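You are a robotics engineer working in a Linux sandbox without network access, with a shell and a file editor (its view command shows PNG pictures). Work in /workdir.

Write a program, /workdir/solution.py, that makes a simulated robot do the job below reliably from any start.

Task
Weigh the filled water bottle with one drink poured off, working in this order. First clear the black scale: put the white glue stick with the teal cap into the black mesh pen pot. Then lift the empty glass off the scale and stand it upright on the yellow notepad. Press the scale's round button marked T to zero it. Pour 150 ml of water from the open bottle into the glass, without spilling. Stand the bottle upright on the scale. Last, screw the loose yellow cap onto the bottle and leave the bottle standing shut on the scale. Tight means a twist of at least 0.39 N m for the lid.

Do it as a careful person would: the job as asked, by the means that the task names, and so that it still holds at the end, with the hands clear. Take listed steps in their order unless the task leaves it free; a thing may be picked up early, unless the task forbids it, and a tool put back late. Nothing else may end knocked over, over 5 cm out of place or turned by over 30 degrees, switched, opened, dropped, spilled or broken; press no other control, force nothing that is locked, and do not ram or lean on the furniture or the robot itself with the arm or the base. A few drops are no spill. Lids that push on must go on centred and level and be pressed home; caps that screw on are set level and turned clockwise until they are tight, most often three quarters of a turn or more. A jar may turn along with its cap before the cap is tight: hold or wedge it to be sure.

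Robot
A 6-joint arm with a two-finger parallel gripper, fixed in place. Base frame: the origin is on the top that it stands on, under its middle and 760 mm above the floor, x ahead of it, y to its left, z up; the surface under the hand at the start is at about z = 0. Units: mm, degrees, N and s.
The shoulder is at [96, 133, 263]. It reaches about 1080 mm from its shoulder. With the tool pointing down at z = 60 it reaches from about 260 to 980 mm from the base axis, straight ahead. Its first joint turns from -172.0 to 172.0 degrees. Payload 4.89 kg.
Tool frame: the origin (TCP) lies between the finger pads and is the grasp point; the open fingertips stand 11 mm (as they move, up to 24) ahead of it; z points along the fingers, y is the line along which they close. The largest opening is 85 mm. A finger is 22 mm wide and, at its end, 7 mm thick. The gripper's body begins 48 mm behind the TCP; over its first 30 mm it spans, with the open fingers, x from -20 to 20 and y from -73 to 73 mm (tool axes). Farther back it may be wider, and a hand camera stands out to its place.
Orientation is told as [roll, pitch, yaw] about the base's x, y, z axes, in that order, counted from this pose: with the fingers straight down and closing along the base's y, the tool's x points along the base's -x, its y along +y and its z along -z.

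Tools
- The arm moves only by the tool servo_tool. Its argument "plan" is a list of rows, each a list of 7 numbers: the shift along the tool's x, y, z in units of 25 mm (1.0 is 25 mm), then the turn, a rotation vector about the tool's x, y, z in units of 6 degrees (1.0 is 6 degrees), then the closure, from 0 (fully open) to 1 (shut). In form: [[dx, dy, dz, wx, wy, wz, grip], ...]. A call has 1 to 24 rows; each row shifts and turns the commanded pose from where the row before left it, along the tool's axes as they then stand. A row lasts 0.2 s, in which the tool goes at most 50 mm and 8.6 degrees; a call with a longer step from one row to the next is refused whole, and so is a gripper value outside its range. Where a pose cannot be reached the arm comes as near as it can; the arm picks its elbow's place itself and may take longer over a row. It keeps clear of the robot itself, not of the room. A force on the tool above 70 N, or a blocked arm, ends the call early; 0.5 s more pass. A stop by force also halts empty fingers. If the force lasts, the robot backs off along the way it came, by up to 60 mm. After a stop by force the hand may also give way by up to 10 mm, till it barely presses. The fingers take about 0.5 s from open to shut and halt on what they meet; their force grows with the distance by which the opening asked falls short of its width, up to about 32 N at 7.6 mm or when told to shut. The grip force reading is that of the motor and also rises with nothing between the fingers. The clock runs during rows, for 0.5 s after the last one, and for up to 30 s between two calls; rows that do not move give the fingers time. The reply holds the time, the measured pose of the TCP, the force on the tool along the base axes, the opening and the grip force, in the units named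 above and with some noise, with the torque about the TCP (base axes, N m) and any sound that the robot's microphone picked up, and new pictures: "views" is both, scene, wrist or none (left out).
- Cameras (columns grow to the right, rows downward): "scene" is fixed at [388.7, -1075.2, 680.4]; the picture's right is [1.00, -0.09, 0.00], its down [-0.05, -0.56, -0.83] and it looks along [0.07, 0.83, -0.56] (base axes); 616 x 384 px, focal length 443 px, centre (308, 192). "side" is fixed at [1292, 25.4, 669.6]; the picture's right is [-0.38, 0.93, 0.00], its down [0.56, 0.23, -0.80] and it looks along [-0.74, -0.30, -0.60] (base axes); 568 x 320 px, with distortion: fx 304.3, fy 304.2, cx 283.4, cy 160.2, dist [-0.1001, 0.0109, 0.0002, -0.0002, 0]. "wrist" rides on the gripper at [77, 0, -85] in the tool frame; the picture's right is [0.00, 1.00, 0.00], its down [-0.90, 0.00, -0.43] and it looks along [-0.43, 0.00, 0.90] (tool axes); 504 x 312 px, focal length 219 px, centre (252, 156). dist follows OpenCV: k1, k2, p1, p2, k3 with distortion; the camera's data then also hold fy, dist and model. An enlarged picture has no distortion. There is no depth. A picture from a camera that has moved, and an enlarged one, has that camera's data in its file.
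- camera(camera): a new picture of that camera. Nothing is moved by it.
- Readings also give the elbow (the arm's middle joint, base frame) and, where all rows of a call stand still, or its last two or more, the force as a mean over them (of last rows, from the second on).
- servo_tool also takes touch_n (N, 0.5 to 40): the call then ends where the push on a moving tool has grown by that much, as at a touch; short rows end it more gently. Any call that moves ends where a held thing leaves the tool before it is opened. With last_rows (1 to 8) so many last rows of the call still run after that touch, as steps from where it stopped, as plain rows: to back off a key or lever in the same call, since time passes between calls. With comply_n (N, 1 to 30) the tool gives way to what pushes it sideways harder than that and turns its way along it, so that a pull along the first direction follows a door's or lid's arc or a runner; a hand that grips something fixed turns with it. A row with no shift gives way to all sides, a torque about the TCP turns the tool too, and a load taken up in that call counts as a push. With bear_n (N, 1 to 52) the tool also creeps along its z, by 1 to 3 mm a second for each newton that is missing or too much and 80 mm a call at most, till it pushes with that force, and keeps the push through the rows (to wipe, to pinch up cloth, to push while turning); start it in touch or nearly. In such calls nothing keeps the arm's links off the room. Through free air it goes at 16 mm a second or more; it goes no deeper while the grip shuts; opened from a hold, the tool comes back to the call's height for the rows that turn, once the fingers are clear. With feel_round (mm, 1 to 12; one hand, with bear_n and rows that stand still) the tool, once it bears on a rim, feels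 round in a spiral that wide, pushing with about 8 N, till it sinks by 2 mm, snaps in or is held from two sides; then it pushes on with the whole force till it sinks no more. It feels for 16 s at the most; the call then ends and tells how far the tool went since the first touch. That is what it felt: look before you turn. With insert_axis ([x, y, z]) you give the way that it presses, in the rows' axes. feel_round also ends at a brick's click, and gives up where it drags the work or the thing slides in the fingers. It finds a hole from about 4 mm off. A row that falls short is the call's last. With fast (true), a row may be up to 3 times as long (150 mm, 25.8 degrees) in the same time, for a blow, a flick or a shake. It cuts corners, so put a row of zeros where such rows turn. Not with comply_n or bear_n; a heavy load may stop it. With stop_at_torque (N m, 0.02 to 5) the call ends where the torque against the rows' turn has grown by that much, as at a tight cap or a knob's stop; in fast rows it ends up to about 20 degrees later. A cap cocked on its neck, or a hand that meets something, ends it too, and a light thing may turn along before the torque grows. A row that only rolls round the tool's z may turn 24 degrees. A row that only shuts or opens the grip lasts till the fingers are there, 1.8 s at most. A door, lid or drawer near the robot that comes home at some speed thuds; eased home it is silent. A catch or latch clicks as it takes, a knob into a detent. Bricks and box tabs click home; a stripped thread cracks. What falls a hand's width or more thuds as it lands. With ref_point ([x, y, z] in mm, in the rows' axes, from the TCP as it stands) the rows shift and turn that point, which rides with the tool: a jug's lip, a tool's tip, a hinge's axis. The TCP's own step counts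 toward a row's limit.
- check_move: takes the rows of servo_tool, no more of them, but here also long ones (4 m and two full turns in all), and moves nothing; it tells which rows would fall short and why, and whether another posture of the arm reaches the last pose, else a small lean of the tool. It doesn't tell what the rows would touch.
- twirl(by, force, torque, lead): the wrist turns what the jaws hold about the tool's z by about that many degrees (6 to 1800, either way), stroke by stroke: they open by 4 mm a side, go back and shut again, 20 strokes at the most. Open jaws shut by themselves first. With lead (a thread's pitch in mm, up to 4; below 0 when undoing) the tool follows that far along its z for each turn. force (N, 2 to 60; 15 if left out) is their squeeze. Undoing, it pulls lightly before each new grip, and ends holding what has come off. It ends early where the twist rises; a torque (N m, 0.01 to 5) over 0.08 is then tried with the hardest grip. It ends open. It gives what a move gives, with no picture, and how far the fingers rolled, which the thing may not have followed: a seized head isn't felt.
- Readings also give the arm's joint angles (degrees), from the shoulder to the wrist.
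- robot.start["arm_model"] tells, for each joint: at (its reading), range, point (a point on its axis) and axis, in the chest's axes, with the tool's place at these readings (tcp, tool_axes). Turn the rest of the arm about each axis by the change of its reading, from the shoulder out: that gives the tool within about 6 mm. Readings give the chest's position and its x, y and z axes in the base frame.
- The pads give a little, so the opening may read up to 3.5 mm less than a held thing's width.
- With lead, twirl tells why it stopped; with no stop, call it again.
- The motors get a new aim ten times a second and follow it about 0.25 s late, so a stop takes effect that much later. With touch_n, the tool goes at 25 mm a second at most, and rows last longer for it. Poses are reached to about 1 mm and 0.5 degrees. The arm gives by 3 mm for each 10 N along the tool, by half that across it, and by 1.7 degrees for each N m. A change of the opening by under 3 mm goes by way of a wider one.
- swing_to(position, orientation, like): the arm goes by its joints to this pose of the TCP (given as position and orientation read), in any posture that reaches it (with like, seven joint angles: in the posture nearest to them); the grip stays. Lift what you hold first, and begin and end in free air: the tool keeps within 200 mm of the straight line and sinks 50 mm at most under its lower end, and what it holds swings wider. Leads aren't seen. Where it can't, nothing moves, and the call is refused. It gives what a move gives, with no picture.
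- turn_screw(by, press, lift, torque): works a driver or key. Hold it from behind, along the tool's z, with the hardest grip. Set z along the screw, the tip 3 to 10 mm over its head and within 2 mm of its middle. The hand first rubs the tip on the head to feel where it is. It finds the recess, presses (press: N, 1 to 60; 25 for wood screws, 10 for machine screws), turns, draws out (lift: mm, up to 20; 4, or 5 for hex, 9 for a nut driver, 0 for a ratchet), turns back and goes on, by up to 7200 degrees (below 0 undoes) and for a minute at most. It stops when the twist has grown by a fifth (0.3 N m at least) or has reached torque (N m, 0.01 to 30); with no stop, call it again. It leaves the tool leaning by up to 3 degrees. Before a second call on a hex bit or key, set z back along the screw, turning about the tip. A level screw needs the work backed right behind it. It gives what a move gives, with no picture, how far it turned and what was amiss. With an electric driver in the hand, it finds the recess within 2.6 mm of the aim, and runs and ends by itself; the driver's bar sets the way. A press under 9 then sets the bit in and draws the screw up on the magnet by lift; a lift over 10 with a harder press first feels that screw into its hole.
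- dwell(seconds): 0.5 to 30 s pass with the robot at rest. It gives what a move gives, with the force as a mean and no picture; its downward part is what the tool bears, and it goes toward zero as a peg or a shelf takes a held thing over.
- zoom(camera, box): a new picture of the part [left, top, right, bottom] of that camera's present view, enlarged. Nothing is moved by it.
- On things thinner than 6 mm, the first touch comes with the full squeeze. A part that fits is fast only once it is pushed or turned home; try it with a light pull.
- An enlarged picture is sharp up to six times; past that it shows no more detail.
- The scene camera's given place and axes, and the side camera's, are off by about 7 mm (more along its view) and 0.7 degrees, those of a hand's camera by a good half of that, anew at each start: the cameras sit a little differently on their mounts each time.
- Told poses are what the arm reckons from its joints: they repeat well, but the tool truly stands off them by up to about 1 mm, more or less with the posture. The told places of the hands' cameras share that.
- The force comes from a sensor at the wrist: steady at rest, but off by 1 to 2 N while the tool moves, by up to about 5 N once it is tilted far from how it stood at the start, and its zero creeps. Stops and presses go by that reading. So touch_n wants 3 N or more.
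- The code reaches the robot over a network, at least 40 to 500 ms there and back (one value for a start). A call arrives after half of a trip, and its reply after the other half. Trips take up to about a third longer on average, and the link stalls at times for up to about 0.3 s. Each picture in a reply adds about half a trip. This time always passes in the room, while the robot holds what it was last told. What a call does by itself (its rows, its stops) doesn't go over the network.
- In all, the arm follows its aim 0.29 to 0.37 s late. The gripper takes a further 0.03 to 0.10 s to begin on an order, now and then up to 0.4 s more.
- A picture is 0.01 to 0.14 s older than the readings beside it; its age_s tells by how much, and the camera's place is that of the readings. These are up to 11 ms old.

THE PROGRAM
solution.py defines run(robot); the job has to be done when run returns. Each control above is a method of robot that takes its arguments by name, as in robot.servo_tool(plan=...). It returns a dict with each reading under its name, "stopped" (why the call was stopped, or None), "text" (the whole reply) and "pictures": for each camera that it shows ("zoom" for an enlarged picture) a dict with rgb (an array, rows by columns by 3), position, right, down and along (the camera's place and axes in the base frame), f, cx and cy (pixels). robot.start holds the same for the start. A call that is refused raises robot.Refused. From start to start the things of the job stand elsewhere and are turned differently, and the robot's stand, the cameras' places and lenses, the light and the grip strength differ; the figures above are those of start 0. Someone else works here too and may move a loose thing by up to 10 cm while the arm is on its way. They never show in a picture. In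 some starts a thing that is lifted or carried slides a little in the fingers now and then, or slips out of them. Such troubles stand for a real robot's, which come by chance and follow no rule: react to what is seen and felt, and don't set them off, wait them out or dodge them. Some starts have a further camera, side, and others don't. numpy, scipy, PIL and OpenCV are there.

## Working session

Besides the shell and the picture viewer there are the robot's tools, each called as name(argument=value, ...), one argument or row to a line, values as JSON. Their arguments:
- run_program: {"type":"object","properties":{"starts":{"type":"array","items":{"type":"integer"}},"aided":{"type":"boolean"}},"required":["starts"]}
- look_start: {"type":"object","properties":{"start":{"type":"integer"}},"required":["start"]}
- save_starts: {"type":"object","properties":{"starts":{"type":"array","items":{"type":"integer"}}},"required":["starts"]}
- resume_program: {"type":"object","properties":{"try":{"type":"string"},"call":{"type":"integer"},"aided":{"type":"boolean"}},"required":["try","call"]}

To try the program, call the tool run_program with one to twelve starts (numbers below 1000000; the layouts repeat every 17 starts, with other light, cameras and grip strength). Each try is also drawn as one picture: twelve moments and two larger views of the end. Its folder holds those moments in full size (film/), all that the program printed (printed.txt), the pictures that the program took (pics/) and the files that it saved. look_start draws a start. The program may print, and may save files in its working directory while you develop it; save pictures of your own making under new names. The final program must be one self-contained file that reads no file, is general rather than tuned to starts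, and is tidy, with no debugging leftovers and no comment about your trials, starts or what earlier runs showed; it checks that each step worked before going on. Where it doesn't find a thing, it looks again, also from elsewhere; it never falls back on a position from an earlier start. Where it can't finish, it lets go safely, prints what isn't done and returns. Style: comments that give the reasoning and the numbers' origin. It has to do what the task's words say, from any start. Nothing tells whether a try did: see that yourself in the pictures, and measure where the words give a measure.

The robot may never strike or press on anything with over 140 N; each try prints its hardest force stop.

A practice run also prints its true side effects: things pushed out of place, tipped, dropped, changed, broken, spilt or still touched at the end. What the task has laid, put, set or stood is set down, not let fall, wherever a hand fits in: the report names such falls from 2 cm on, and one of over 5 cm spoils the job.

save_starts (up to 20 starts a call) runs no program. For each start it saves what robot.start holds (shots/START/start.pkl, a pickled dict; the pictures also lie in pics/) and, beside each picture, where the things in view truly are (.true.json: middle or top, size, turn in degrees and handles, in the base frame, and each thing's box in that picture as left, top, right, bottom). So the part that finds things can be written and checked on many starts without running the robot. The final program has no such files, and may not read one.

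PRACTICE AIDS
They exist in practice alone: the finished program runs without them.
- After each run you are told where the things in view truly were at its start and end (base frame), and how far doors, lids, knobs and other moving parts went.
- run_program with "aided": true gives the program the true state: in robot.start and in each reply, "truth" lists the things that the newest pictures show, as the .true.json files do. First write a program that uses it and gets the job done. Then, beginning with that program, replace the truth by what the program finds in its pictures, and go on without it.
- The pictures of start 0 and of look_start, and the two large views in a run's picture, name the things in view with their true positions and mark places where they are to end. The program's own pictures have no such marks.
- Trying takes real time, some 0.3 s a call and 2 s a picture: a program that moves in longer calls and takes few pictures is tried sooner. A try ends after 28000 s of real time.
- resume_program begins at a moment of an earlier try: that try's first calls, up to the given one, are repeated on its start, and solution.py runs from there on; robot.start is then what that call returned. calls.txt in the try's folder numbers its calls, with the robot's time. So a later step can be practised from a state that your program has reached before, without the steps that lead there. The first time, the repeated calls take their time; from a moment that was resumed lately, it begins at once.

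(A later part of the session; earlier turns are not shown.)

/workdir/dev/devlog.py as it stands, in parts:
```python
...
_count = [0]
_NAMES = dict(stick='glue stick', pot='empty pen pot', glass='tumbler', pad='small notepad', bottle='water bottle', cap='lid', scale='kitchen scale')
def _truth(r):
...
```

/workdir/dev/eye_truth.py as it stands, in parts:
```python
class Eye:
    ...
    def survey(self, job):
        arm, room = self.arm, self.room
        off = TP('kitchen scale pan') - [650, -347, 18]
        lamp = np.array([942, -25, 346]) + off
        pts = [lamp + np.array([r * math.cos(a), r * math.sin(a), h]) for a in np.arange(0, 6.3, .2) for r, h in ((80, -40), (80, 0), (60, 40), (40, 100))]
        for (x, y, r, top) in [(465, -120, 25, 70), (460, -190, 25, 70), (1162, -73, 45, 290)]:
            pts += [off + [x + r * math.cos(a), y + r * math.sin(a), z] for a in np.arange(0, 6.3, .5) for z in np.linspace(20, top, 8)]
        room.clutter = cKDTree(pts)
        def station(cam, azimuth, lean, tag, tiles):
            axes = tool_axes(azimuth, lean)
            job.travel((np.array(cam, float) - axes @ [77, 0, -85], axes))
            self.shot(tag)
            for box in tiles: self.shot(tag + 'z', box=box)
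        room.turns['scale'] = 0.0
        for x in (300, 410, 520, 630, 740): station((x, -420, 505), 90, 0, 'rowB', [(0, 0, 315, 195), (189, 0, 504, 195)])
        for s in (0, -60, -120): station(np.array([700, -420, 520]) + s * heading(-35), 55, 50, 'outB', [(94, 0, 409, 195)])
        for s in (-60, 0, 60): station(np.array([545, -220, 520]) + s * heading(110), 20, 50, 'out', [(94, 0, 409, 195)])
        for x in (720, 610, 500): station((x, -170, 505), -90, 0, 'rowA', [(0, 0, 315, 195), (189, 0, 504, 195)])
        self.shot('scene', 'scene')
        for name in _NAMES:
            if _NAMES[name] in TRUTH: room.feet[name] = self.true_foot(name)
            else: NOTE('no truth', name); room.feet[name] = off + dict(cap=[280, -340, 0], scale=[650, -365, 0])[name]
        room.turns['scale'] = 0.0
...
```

View /workdir/v/m.png

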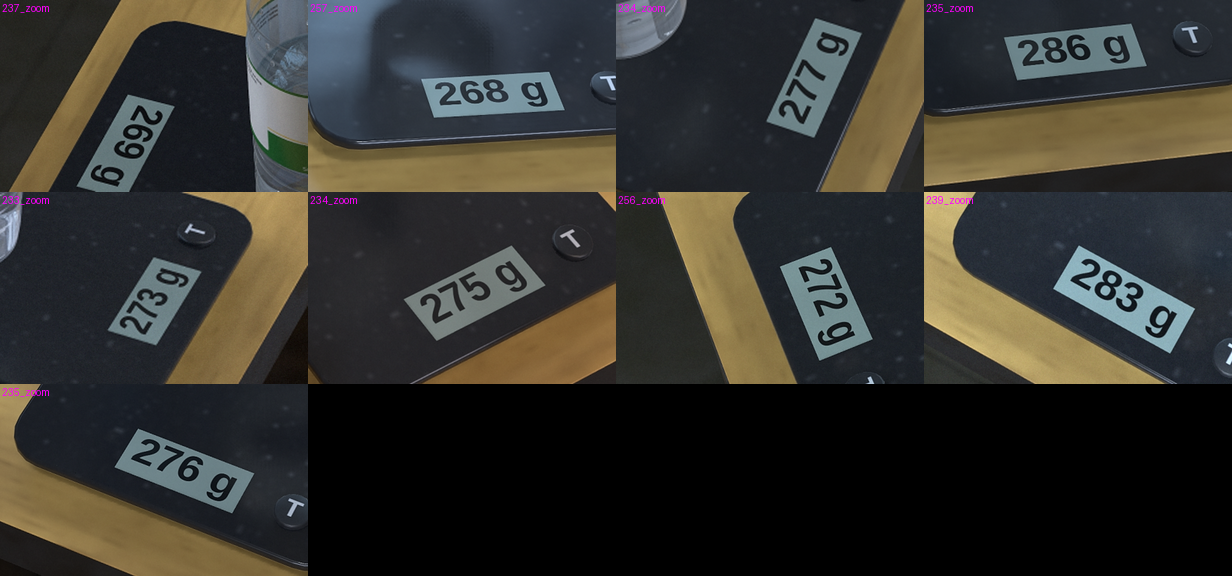

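```bash
cd /workdir; for s in 0 2 3 4 5 6 7 8; do echo "== $s"; awk '/picture wrist/{tag=$4} /in tool/{ if (tag ~ /^(grip|held)_/ ) print tag, $0}' runs/013_start$s/log.txt | sed 's/#  *//' | paste -s -d'|' | cut -c1-600 >/dev/null; done
cat > dev/slides.py <<'EOF'
import sys,re,pickle
import numpy as np
N=dict(stick='glue stick', glass='tumbler', bottle='water bottle', cap='lid')
for d in sys.argv[1:]:
    S=pickle.load(open(d+'/shots.pkl','rb')); held=None; out=[]
    for s in S:
        t=s['tag']
        if t.startswith('grip_'): held=t[5:]; ref=None
        if t.startswith(('left_','dropped_','on_cap')): held=None
        if held and N[held] in s['seen']:
            T=s['truth'][N[held]]; p=s['pose'][1].T@(np.array(T['centre'])-s['pose'][0])
            if ref is None: ref=p
            if np.abs(p-ref).max()>2.2: out.append(f"{held}@{t} {np.round(p-ref,0).tolist()} tilt {T['tilt']}"); ref=p
    print(d,out)
EOF
python3 dev/slides.py runs/013_* runs/012_*; grep -v picture runs/013_start8/log.txt | sed -n '/STEP pour/,$p' | cut -c1-170 | sed -n '12,60p'
```

```text
== 0
== 2
== 3
== 4
== 5
== 6
== 7
== 8
runs/013_start0 []
runs/013_start2 ['stick@over_pot [1.0, -0.0, 2.0] tilt 0', 'cap@look_bottle [1.0, 0.0, -3.0] tilt 0']
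runs/013_start3 []
runs/013_start4 []
runs/013_start5 []
runs/013_start6 []
runs/013_start7 []
runs/013_start8 ['bottle@look_glass [-3.0, -0.0, 0.0] tilt 1', 'bottle@poured [-6.0, -0.0, 1.0] tilt 85', 'bottle@after_pour [-5.0, 0.0, -0.0] tilt 5']
runs/012_start0 ['stick@scene [7.0, 0.0, 29.0] tilt 0']
runs/012_start1 []
121 161.1 sv touch_n=5 10 p 507.1,-465.5,102.8 o -0.5,69.8,119.4 F -0.3,1.7,2.8 M 0.17,0.21,-0.03 w 84.4 0.1
122 163.0 sv  1 p 507.2,-465.4,103.1 o -0.2,70,119.7 F -0.62,2.47,4.9 M 0.11,0.2,-0.04 w 58.9 33.2
#     bottle in tool [4.3, 0.1, 0.3] tilt 0 yaw 17.0 
124 165.9 sv  8 p 508.8,-466.4,147.1 o -0.3,69.8,119.5 F -0.4,1.3,-1.9 M 0.12,0.16,-0.02 w 58.9 33.0
#   moved water bottle [508.0, -467.0, 107.0] -> [510.0, -468.0, 151.0] tilt 0 yaw 17.0
125 167.2 dw   p 508.8,-466.4,147.1 o -0.3,69.9,119.6 F -0.39,1.52,-2.04 M 0.11,0.16,-0.04 w 58.9 33.3
#     bottle in tool [4.3, -0.3, 0.5] tilt 0 yaw 17.0 
# route 35.0 top 260
127 171.6 sv  16 p 749.6,-384.2,260 o -1,70,139.9 F 0,1,-2.2 M 0.04,0.21,-0.11 w 58.3 32.9
#   moved water bottle [510.0, -468.0, 151.0] -> [750.0, -385.0, 260.0] tilt 1 yaw 36.0
128 175.7 sv  16 p 952.1,-227.6,147.2 o 0.7,70,160.7 F 0.6,0.8,-2.2 M -0.01,0.29,-0.15 w 58.3 32.5
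#   moved water bottle [750.0, -385.0, 260.0] -> [953.0, -228.0, 148.0] tilt 1 yaw 56.0
#     glass in tool [-67.5, 94.3, 88.2] tilt 0 yaw 128.0 
131 180.1 sv  14 p 1011.2,-238.8,150.6 o -56.3,56.3,108.4 F 0.9,1.1,-2.4 M -0.13,0.29,-0.2 w 58.3 32.1
#   moved water bottle [953.0, -228.0, 148.0] -> [1012.0, -239.0, 151.0] tilt 28 yaw 53.0
132 183.8 sv  14 p 1017.6,-223.6,110.8 o -83.1,18.6,91.1 F 0.5,0.7,-2.4 M -0.21,0.28,-0.14 w 58.9 32.3
#   moved water bottle [1012.0, -239.0, 151.0] -> [1019.0, -219.0, 109.0] tilt 70 yaw 31.0
133 187.6 sv  15 p 1017.9,-222.2,115.9 o -85.2,12.4,90.4 F -0.2,1,-3 M -0.21,0.21,-0.18 w 58.9 32.6
#   moved water bottle [1019.0, -219.0, 109.0] -> [1019.0, -217.0, 115.0] tilt 77 yaw 19.0
134 191.5 sv  15 p 1018.6,-221.8,124.6 o -88.1,5.2,90.5 F -0.2,0.5,-2.3 M -0.18,0.21,-0.11 w 58.9 32.4
#   moved water bottle [1019.0, -217.0, 115.0] -> [1020.0, -217.0, 125.0] tilt 84 yaw -2.0
135 193.3 dw   p 1018.6,-221.9,124.7 o -88.1,5.2,90.5 F 0.01,0.63,-1.9 M -0.18,0.27,-0.12 w 58.9 32.6
136 195.2 sv  5 p 1017.4,-221.4,126.5 o -88.3,4.7,89.9 F 0,0.8,-2.1 M -0.16,0.18,-0.16 w 58.9 32.4
137 196.9 dw   p 1017.4,-221.4,126.4 o -88.3,4.7,89.9 F 0.02,0.59,-2.06 M -0.15,0.2,-0.12 w 58.9 32.7
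138 198.6 sv  4 p 1018.4,-221.7,126.3 o -88.5,4.2,89.9 F 0.3,0.8,-1.2 M -0.17,0.27,-0.14 w 58.9 32.2
139 200.4 dw   p 1018.4,-221.8,126.3 o -88.5,4.2,89.9 F 0.22,0.8,-1.08 M -0.16,0.28,-0.15 w 58.9 32.5
140 209.2 dw   p 1018.4,-221.8,126.4 o -88.5,4.2,89.9 F 0.4,0.86,-0.93 M -0.15,0.28,-0.16 w 58.9 32.6
# tilt 85.54
#     glass in tool [109.7, 81.7, -40.1] tilt 0 yaw 128.0 
142 213.2 sv  14 p 1013.1,-234,141.3 o -69.6,43.8,98.4 F 0.3,0.4,-1.7 M -0.17,0.19,-0.1 w 58.3 31.5
#   moved water bottle [1020.0, -217.0, 126.0] -> [1014.0, -227.0, 134.0] tilt 43 yaw 50.0
143 216.9 sv  14 p 1008.7,-247.2,148.4 o -0.5,69.8,159.7 F 1,1.1,-0.6 M -0.02,0.33,-0.21 w 58.3 32.1
#   moved water bottle [1014.0, -227.0, 134.0] -> [1007.0, -247.0, 139.0] tilt 5 yaw 55.0
144 219.1 sv  7 p 952.2,-227.5,148 o 0.5,70.1,160.1 F 0.9,0.5,-1.5 M -0.03,0.2,-0.13 w 58.3 31.8
#   moved water bottle [1007.0, -247.0, 139.0] -> [950.0, -227.0, 138.0] tilt 5 yaw 55.0
#     glass in tool [-68.1, 94.1, 88.9] tilt 0 yaw 128.0 
# route 34.8 top 260
146 224.6 sv  21 p 650.4,-347.3,165.7 o -0.6,69.8,139.5 F 0.3,1.5,-0.4 M 0.06,0.26,-0.17 w 58.3 31.6
#   moved water bottle [950.0, -227.0, 138.0] -> [649.0, -346.0, 156.0] tilt 5 yaw 35.0
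#     scale in tool [-143.2, 14.4, 64.5] tilt 0 yaw 0.0 
149 227.0 sv  4 p 650.2,-347.8,150.7 o 0,70.2,140.1 F 0.3,1.4,-0.2 M 0.08,0.3,-0.15 w 58.3 32.0
#   moved water bottle [649.0, -346.0, 156.0] -> [649.0, -346.0, 141.0] tilt 5 yaw 35.0
#     scale in tool [-129.6, 13.3, 58.2] tilt 0 yaw 0.0 
151 229.8 sv touch_n=3.5 9 p 650.4,-347.1,135.8 o 0,70.2,140.2 F 0.3,1.4,2.1 M 0.08,0.3,-0.17 w 58.3 31.7 | stopped in row 8: the force on the tool changed by as much as 
#   moved water bottle [649.0, -346.0, 141.0] -> [649.0, -346.0, 126.0] tilt 5 yaw 35.0
# touch 14.8
152 231.1 dw   p 650.2,-346.5,135.7 o 0.4,70.4,140.6 F 0.67,0.6,2.54 M -0.03,0.28,-0.12 w 58.3 32.6
#     scale in tool [-115.5, 14.0, 53.5] tilt 0 yaw 0.0 
154 232.8 sv  1 p 650.2,-346.5,135.8 o -0.2,70,139.9 F 0.53,0.98,2.53 M 0.06,0.27,-0.14 w 84.7 0.2
```

```bash
cd /workdir; grep -v picture runs/013_start8/log.txt | tail -14 | cut -c1-230; for s in 0 3 4; do grep -v picture runs/013_start$s/log.txt | sed -n '/STEP screw/,$p' | grep -A14 'touch_n=3.5' | grep -v '^#  ' | head -9| cut -c1-170; echo; done;  grep -v picture runs/013_start3/log.txt | sed -n '/STEP tare/,/STEP pour/p' | cut -c1-200
```

```text
189 306.7 sv touch_n=3.5 4 p 657.1,-351.7,266.8 o 0.1,-0.1,-33.9 F -0.2,-0.2,-0.2 M 0.02,-0.02,-0.02 w 21.2 0.0
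190 309.4 sv touch_n=3.5 14 p 657,-351.9,258.6 o 0.1,-0.1,-33.9 F 0.1,-0.4,0.7 M 0.05,0.04,0 w 21.2 0.0 | stopped in row 10: the force on the tool changed by as much as was asked; the commanded pose now lies on the row's line, as 
# touch 0.1
#     cap in tool [-0.8, 0.4, 30.6] tilt 0 yaw -98.0 
192 313.4 sv bear_n=52 14 p 659.1,-353.7,257.7 o 0.2,-0.5,-33.9 F -3.88,2.57,43.42 M 0.28,0.19,0 w 22.9 6.6
193 315.1 sv  4 p 659,-354,257.6 o 0.2,-0.8,-33.8 F -5.1,4.3,59.8 M 0.36,0.2,0.01 w 23.2 8.3
194 316.4 dw   p 659,-354,257.6 o 0.2,-0.8,-33.8 F -5,4.35,59.67 M 0.33,0.19,0 w 23.2 8.2
195 322.1 sv stop_at_torque=0.46 16 p 660.9,-354.5,256.9 o 1.5,-1,-71.3 F 2.6,0.6,57.2 M 0.16,-0.08,0.34 w 24.4 12.1
#   moved water bottle [659.0, -354.0, 125.0] -> [663.0, -355.0, 124.0] tilt 0 yaw -35.0
#   moved lid [660.0, -354.0, 228.0] -> [663.0, -355.0, 228.0] tilt 0 yaw -135.0
196 324.3 sv  12 p 659,-352.8,265.5 o 0.2,-0.1,-72.2 F -0.5,-0.2,0.3 M 0.03,-0.07,-0.01 w 20.9 0.0 | stopped in row 8: the held thing left the tool; the commanded pose is now the measured one
#     cap in tool [-3.6, 4.0, 37.5] tilt 0 yaw -136.0 
198 328.5 dw   p 658.9,-352.7,265.4 o 0.2,0,-72.1 F -0.25,-0.31,0.09 M 0,-0.01,-0.01 w 20.9 0.0
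# END {'stick': ([821.0, -384.0, 53.0], -68.0, 0), 'pot': ([821.0, -384.0, 49.0], -142.0, 0), 'glass': ([976.0, -337.0, 54.0], 128.0, 0), 'pad': ([976.0, -337.0, 4.0], 79.0, 0), 'bottle': ([664.0, -355.0, 125.0], -36.0, 0), 'cap':
203 262.8 sv touch_n=3.5 7 p 649.7,-346.6,258.6 o -0.1,0,109.8 F -0.3,0,-0.3 M -0.01,-0.02,-0.02 w 31.2 31.5
204 264.7 sv touch_n=3.5 14 p 649.8,-346.8,255.1 o 0,-0.1,109.8 F 0.1,0.3,0.7 M -0.02,0.02,0 w 31.2 31.8 | stopped in row 6: the force on the tool changed by as much as w
# touch 4.9
205 268.5 sv bear_n=10 stop_at_torque=0.3 16 p 650.2,-347.2,248 o 0,-0.1,14.1 F -1.9,0.5,10.2 M 0.06,0.06,0 w 31.2 31.7
206 272.4 sv bear_n=10 stop_at_torque=0.3 16 p 650.6,-347.4,246.9 o -0.2,-0.2,-82 F -1.7,0.4,9.8 M -0.11,0.11,0.01 w 31.2 31.9
207 276.4 sv bear_n=10 stop_at_torque=0.3 16 p 650.6,-347.3,245.7 o 0.2,-0.2,-177.8 F -0.8,0.3,9.4 M 0.08,0.06,0.07 w 31.2 31.4
208 277.9 sv  1 p 650.5,-347.3,245.6 o 0.2,-0.2,-177.9 F -0.26,0.05,-0.31 M -0.02,-0.04,-0.01 w 52.1 0.0
209 279.7 sv  6 p 650.2,-346.6,263.8 o 0.2,-0.2,-177.9 F 0.1,0,0 M -0.01,0.01,-0.01 w 52.4 0.0
210 280.8 sv  1 p 650.2,-346.6,263.8 o 0.2,-0.2,-177.9 F -0.02,0.19,-0.1 M -0.06,-0.02,-0.01 w 21.3 0.0

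181 277.8 sv touch_n=3.5 7 p 651.6,-347.3,257.8 o 0.1,-0.1,109.7 F -0.1,-0.3,0.5 M 0.05,-0.03,0 w 31.2 39.2
182 279.7 sv touch_n=3.5 13 p 650.8,-347.5,255.7 o -0.2,0.1,109.7 F 0,0.4,0.1 M -0.05,-0.01,0 w 31.2 39.9 | stopped in row 6: the force on the tool changed by as much as 
# touch 5.5
183 283.8 sv bear_n=10 stop_at_torque=0.3 16 p 651.4,-348.2,248.6 o -0.2,-0.2,13.7 F 0.5,-0.3,8.9 M 0.03,0.07,0.05 w 31.2 39.9
184 287.9 sv bear_n=10 stop_at_torque=0.3 16 p 651.4,-348.7,247.2 o 0,-0.3,-82.1 F -0.2,-1.3,10 M -0.12,0.2,0.03 w 31.2 39.5
185 291.9 sv bear_n=10 stop_at_torque=0.3 16 p 650.6,-348,246.4 o 0.2,0,-178.1 F -1.6,-1,10.9 M 0.18,0.26,0.09 w 31.2 39.6
186 294.1 sv  1 p 650.5,-347.9,246.5 o 0.1,-0.1,-178.2 F -0.08,-0.24,0.52 M 0.04,-0.02,-0.01 w 51.9 0.1
187 296.2 sv  6 p 651,-348,264 o 0.1,-0.1,-178.2 F 0.3,-0.3,0.2 M 0.04,0.03,-0.01 w 51.9 0.0
188 297.5 sv  1 p 651,-348,264 o 0.2,0.2,-178.2 F 0.18,-0.33,0.24 M -0.01,0.05,-0.01 w 21.1 0.0

178 318.1 sv touch_n=3.5 7 p 650.6,-296,257.9 o -0.4,0,119.8 F 0.1,0,-0.1 M 0,0,0.02 w 31.2 34.7
179 320.0 sv touch_n=3.5 13 p 650.4,-296,257 o -0.4,0,119.8 F 0.1,0.6,0.6 M -0.09,0.04,0.01 w 31.2 34.5 | stopped in row 5: the force on the tool changed by as much as wa
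# touch 6.8
180 324.3 sv bear_n=10 stop_at_torque=0.3 16 p 650.7,-296.1,249.8 o -0.2,0,24 F -0.5,1.3,10.6 M 0.02,0.16,0.04 w 31.2 34.7
181 328.6 sv bear_n=10 stop_at_torque=0.3 16 p 650.8,-296.3,248.6 o -0.1,-0.1,-72.2 F -0.4,1.3,10.4 M 0.05,0.17,0.03 w 31.2 35.1
182 332.9 sv bear_n=10 stop_at_torque=0.3 16 p 650.4,-296.2,247.9 o 0,0,-167.9 F -0.2,0.4,8.2 M -0.06,0.09,0.09 w 31.2 34.9
183 334.8 sv  1 p 650.4,-296.4,247.9 o -0.1,0,-168 F 0.22,0.49,0.24 M -0.07,-0.01,0.01 w 51.7 0.1
184 337.1 sv  6 p 650.1,-296,263.9 o -0.1,0,-168 F -0.1,0.9,-0.5 M -0.12,-0.01,-0.01 w 51.7 0.1
185 338.6 sv  1 p 650.1,-296,263.9 o -0.1,0,-168 F 0.03,0.62,-0.34 M -0.12,0.02,0 w 21.7 0.1

# STEP tare
# plan scale 34.9 (0, False, False, 0, 0) [-40]
104 122.2 sv  1 p 854.4,-139.1,168.6 o 0.1,-14.7,10.1 F 0.12,0.78,-0.29 M -0.11,-0.03,-0.03 w 0.0 31.8
# route 35.0 top 169
105 125.3 sv  11 p 703.8,-450.5,134.7 o 0.1,-0.2,-40.4 F 0.2,0.3,0.4 M -0.06,0.03,0 w 0.0 32.4
#     scale in tool [96.8, 30.0, 125.4] tilt 0 yaw 0.0 
108 128.2 sv  7 p 704.5,-450.7,58.9 o -0.2,0.2,-39.9 F -0.1,0.1,0.3 M -0.03,-0.01,0.01 w 0.0 32.3
109 130.1 sv touch_n=5 5 p 704.6,-451.6,53 o 0,-0.2,-39.9 F -0.4,0,0.5 M 0,-0.05,0.01 w 0.0 31.9
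110 133.4 sv touch_n=5 12 p 705.6,-451.4,41 o 0,-0.2,-39.9 F -0.6,0.6,4 M 0.01,0.04,0 w 0.0 29.7 | heard: click
# touch -inf
111 136.1 sv  9 p 705.3,-450.5,133.2 o 0.2,0.4,-39.9 F 0,0.2,-0.2 M -0.04,0,-0.01 w 0.0 33.0
#     scale in tool [96.4, 29.7, 125.0] tilt 0 yaw 0.0 
# STEP pour
```

```bash
cd /workdir; cat > dev/data.py <<'EOF'
import pickle,glob,os,re,cv2,numpy as np
NAMES = dict(stick='glue stick', pot='empty pen pot', glass='tumbler', pad='small notepad', bottle='water bottle', cap='lid', scale='kitchen scale')
def load(run, tags=None):
    d=run if '/' in run else '/workdir/runs/'+run
    S=pickle.load(open(d+'/shots.pkl','rb'))
    F=sorted(glob.glob(d+'/pics/*.png'),key=lambda f:int(os.path.basename(f).split('_')[0]))
    F=[f for f in F if not os.path.basename(f).startswith('000_')]
    assert len(F)==len(S),(len(F),len(S))
    out=[]
    for s,f in zip(S,F):
        s['file']=f
        if tags is None or re.fullmatch(tags,s['tag']):
            s['pic']['rgb']=cv2.imread(f)[:,:,::-1].copy(); out.append(s)
    return out
def montage(imgs,cols,path='/workdir/v/m.png',scale=1,labels=None):
    imgs=[np.dstack([i]*3) if i.ndim==2 else i for i in imgs]
    imgs=[cv2.resize(np.clip(i,0,255).astype(np.uint8),None,fx=scale,fy=scale,interpolation=cv2.INTER_AREA if scale<1 else cv2.INTER_CUBIC) if scale!=1 else np.clip(i,0,255).astype(np.uint8) for i in imgs]
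    h=max(i.shape[0] for i in imgs); w=max(i.shape[1] for i in imgs)
    M=np.zeros((h*((len(imgs)+cols-1)//cols),w*cols,3),np.uint8)
    for k,i in enumerate(imgs):
        y,x=k//cols*h,k%cols*w; M[y:y+i.shape[0],x:x+i.shape[1]]=i
        if labels: cv2.putText(M,str(labels[k]),(x+2,y+12),cv2.FONT_HERSHEY_SIMPLEX,.42,(255,0,255),1,cv2.LINE_AA)
    cv2.imwrite(path,M[:,:,::-1])
EOF
cd dev; python3 -c "
from data import *
S=load('013_start5','rowB|outB|out|rowA'); montage([s['pic']['rgb'] for s in S],4,labels=[s['tag'] for s in S])
for r in sorted(glob.glob('../runs/013*')):
    s=load(r,'rowB')[0]['pic']; print(r,s['rgb'].shape,s['f'],s.keys())
"
```

```text
../runs/013_start0 (312, 504, 3) 218.9 dict_keys(['position', 'right', 'down', 'along', 'f', 'cx', 'cy', 'age_s', 'rgb'])
../runs/013_start2 (312, 504, 3) 218.9 dict_keys(['position', 'right', 'down', 'along', 'f', 'cx', 'cy', 'age_s', 'rgb'])
../runs/013_start3 (312, 504, 3) 218.9 dict_keys(['position', 'right', 'down', 'along', 'f', 'cx', 'cy', 'age_s', 'rgb'])
../runs/013_start4 (312, 504, 3) 218.9 dict_keys(['position', 'right', 'down', 'along', 'f', 'cx', 'cy', 'age_s', 'rgb'])
../runs/013_start5 (312, 504, 3) 218.9 dict_keys(['position', 'right', 'down', 'along', 'f', 'cx', 'cy', 'age_s', 'rgb'])
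../runs/013_start6 (312, 504, 3) 218.9 dict_keys(['position', 'right', 'down', 'along', 'f', 'cx', 'cy', 'age_s', 'rgb'])
../runs/013_start7 (312, 504, 3) 218.9 dict_keys(['position', 'right', 'down', 'along', 'f', 'cx', 'cy', 'age_s', 'rgb'])
../runs/013_start8 (312, 504, 3) 218.9 dict_keys(['position', 'right', 'down', 'along', 'f', 'cx', 'cy', 'age_s', 'rgb'])
```

View /workdir/v/m.png

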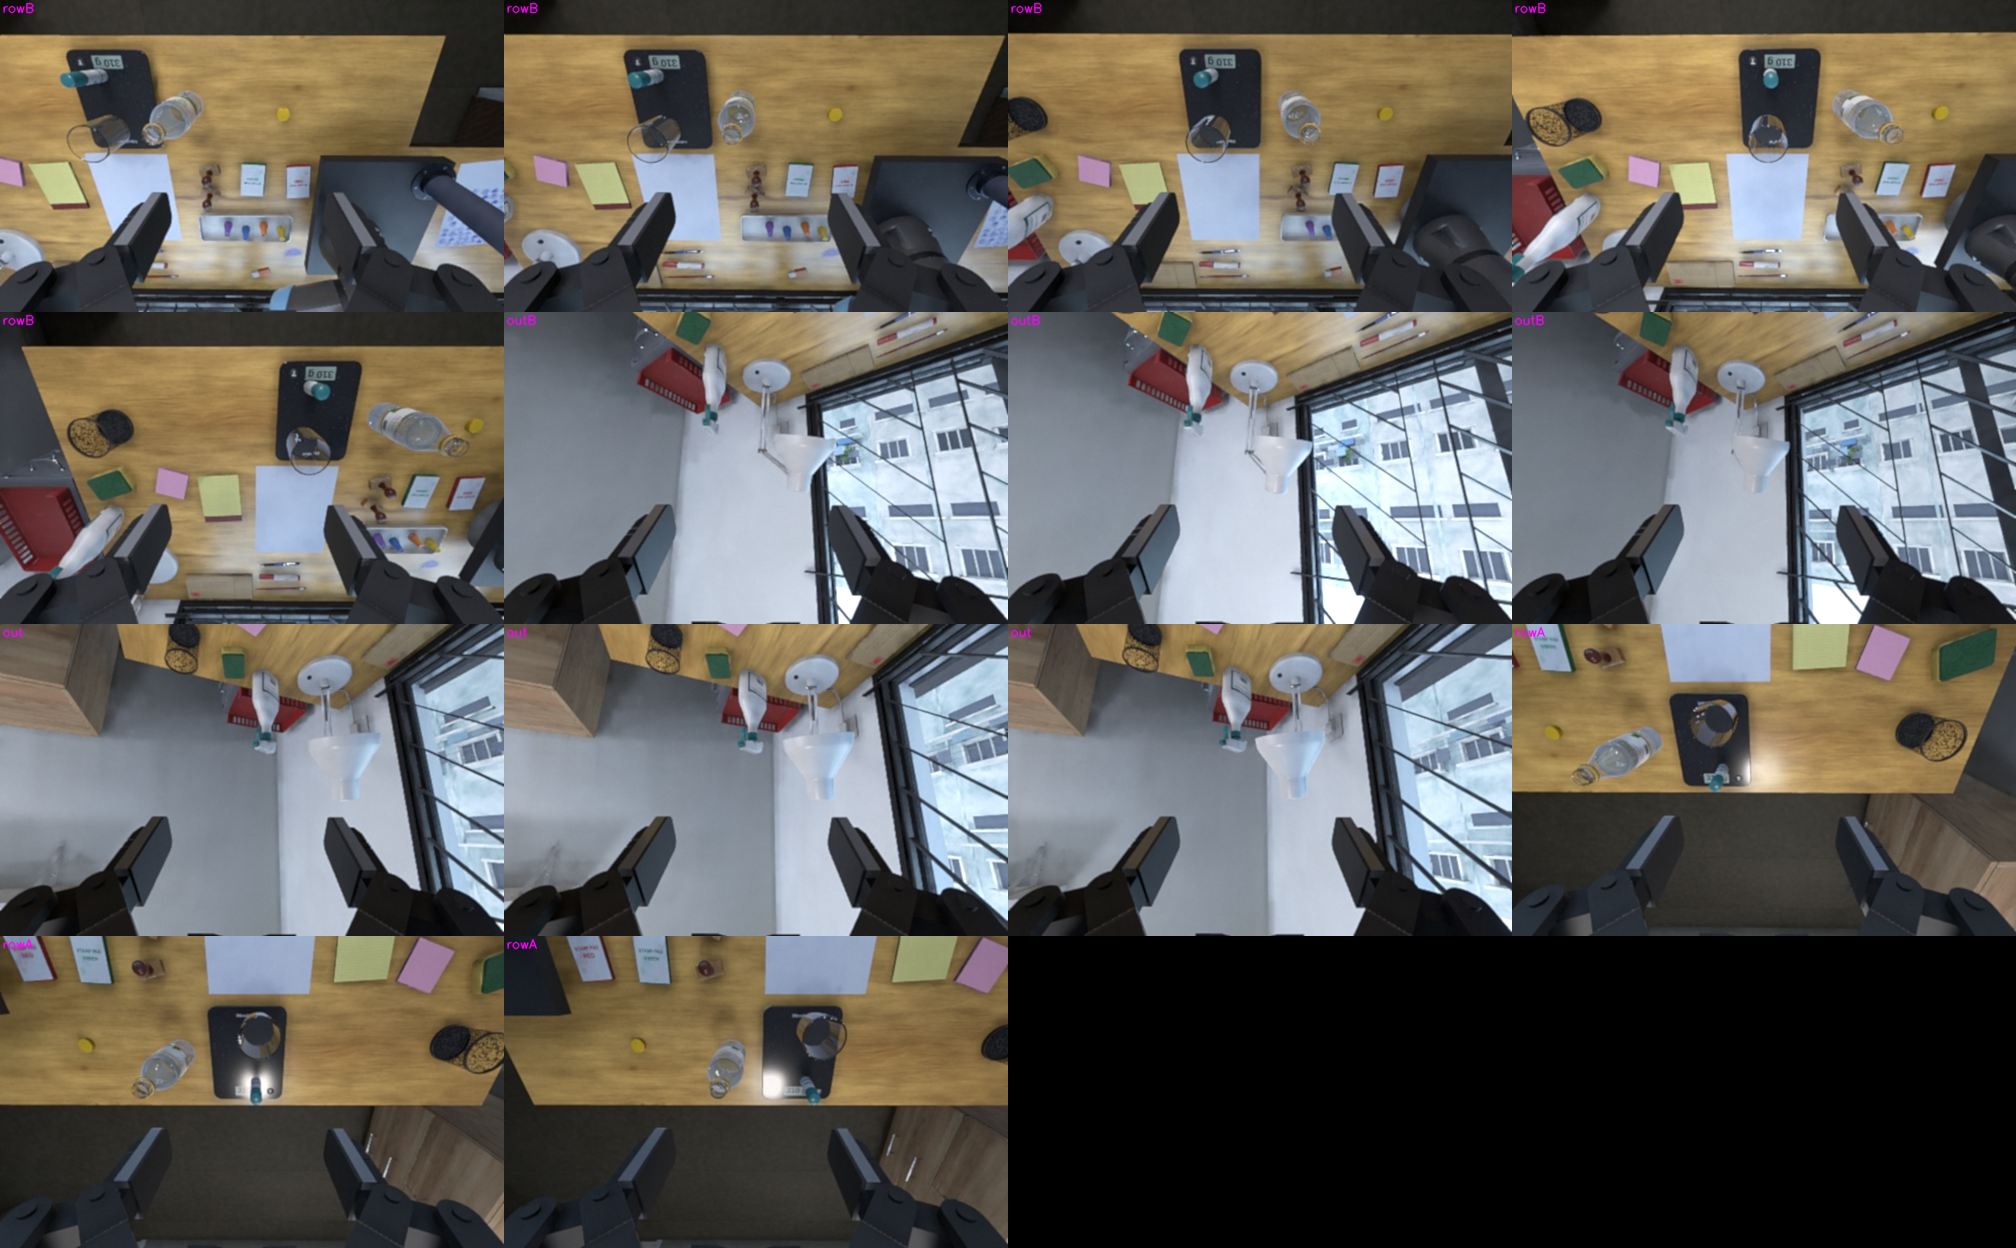

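```bash
cd /workdir/dev; python3 -c "
from data import *
S=load('013_start7','(look|near|grip|held|over|down|left|tared|poured|after|on|shut).*'); S=[s for s in S if not s['tag'].startswith(('held','left'))]; print(len(S))
montage([s['pic']['rgb'] for s in S[:20]],4,labels=[s['tag'] for s in S])
montage([s['pic']['rgb'] for s in S[20:44]],4,path='/workdir/v/m2.png',labels=[s['tag'] for s in S[20:]])
"
```

```text
46
```

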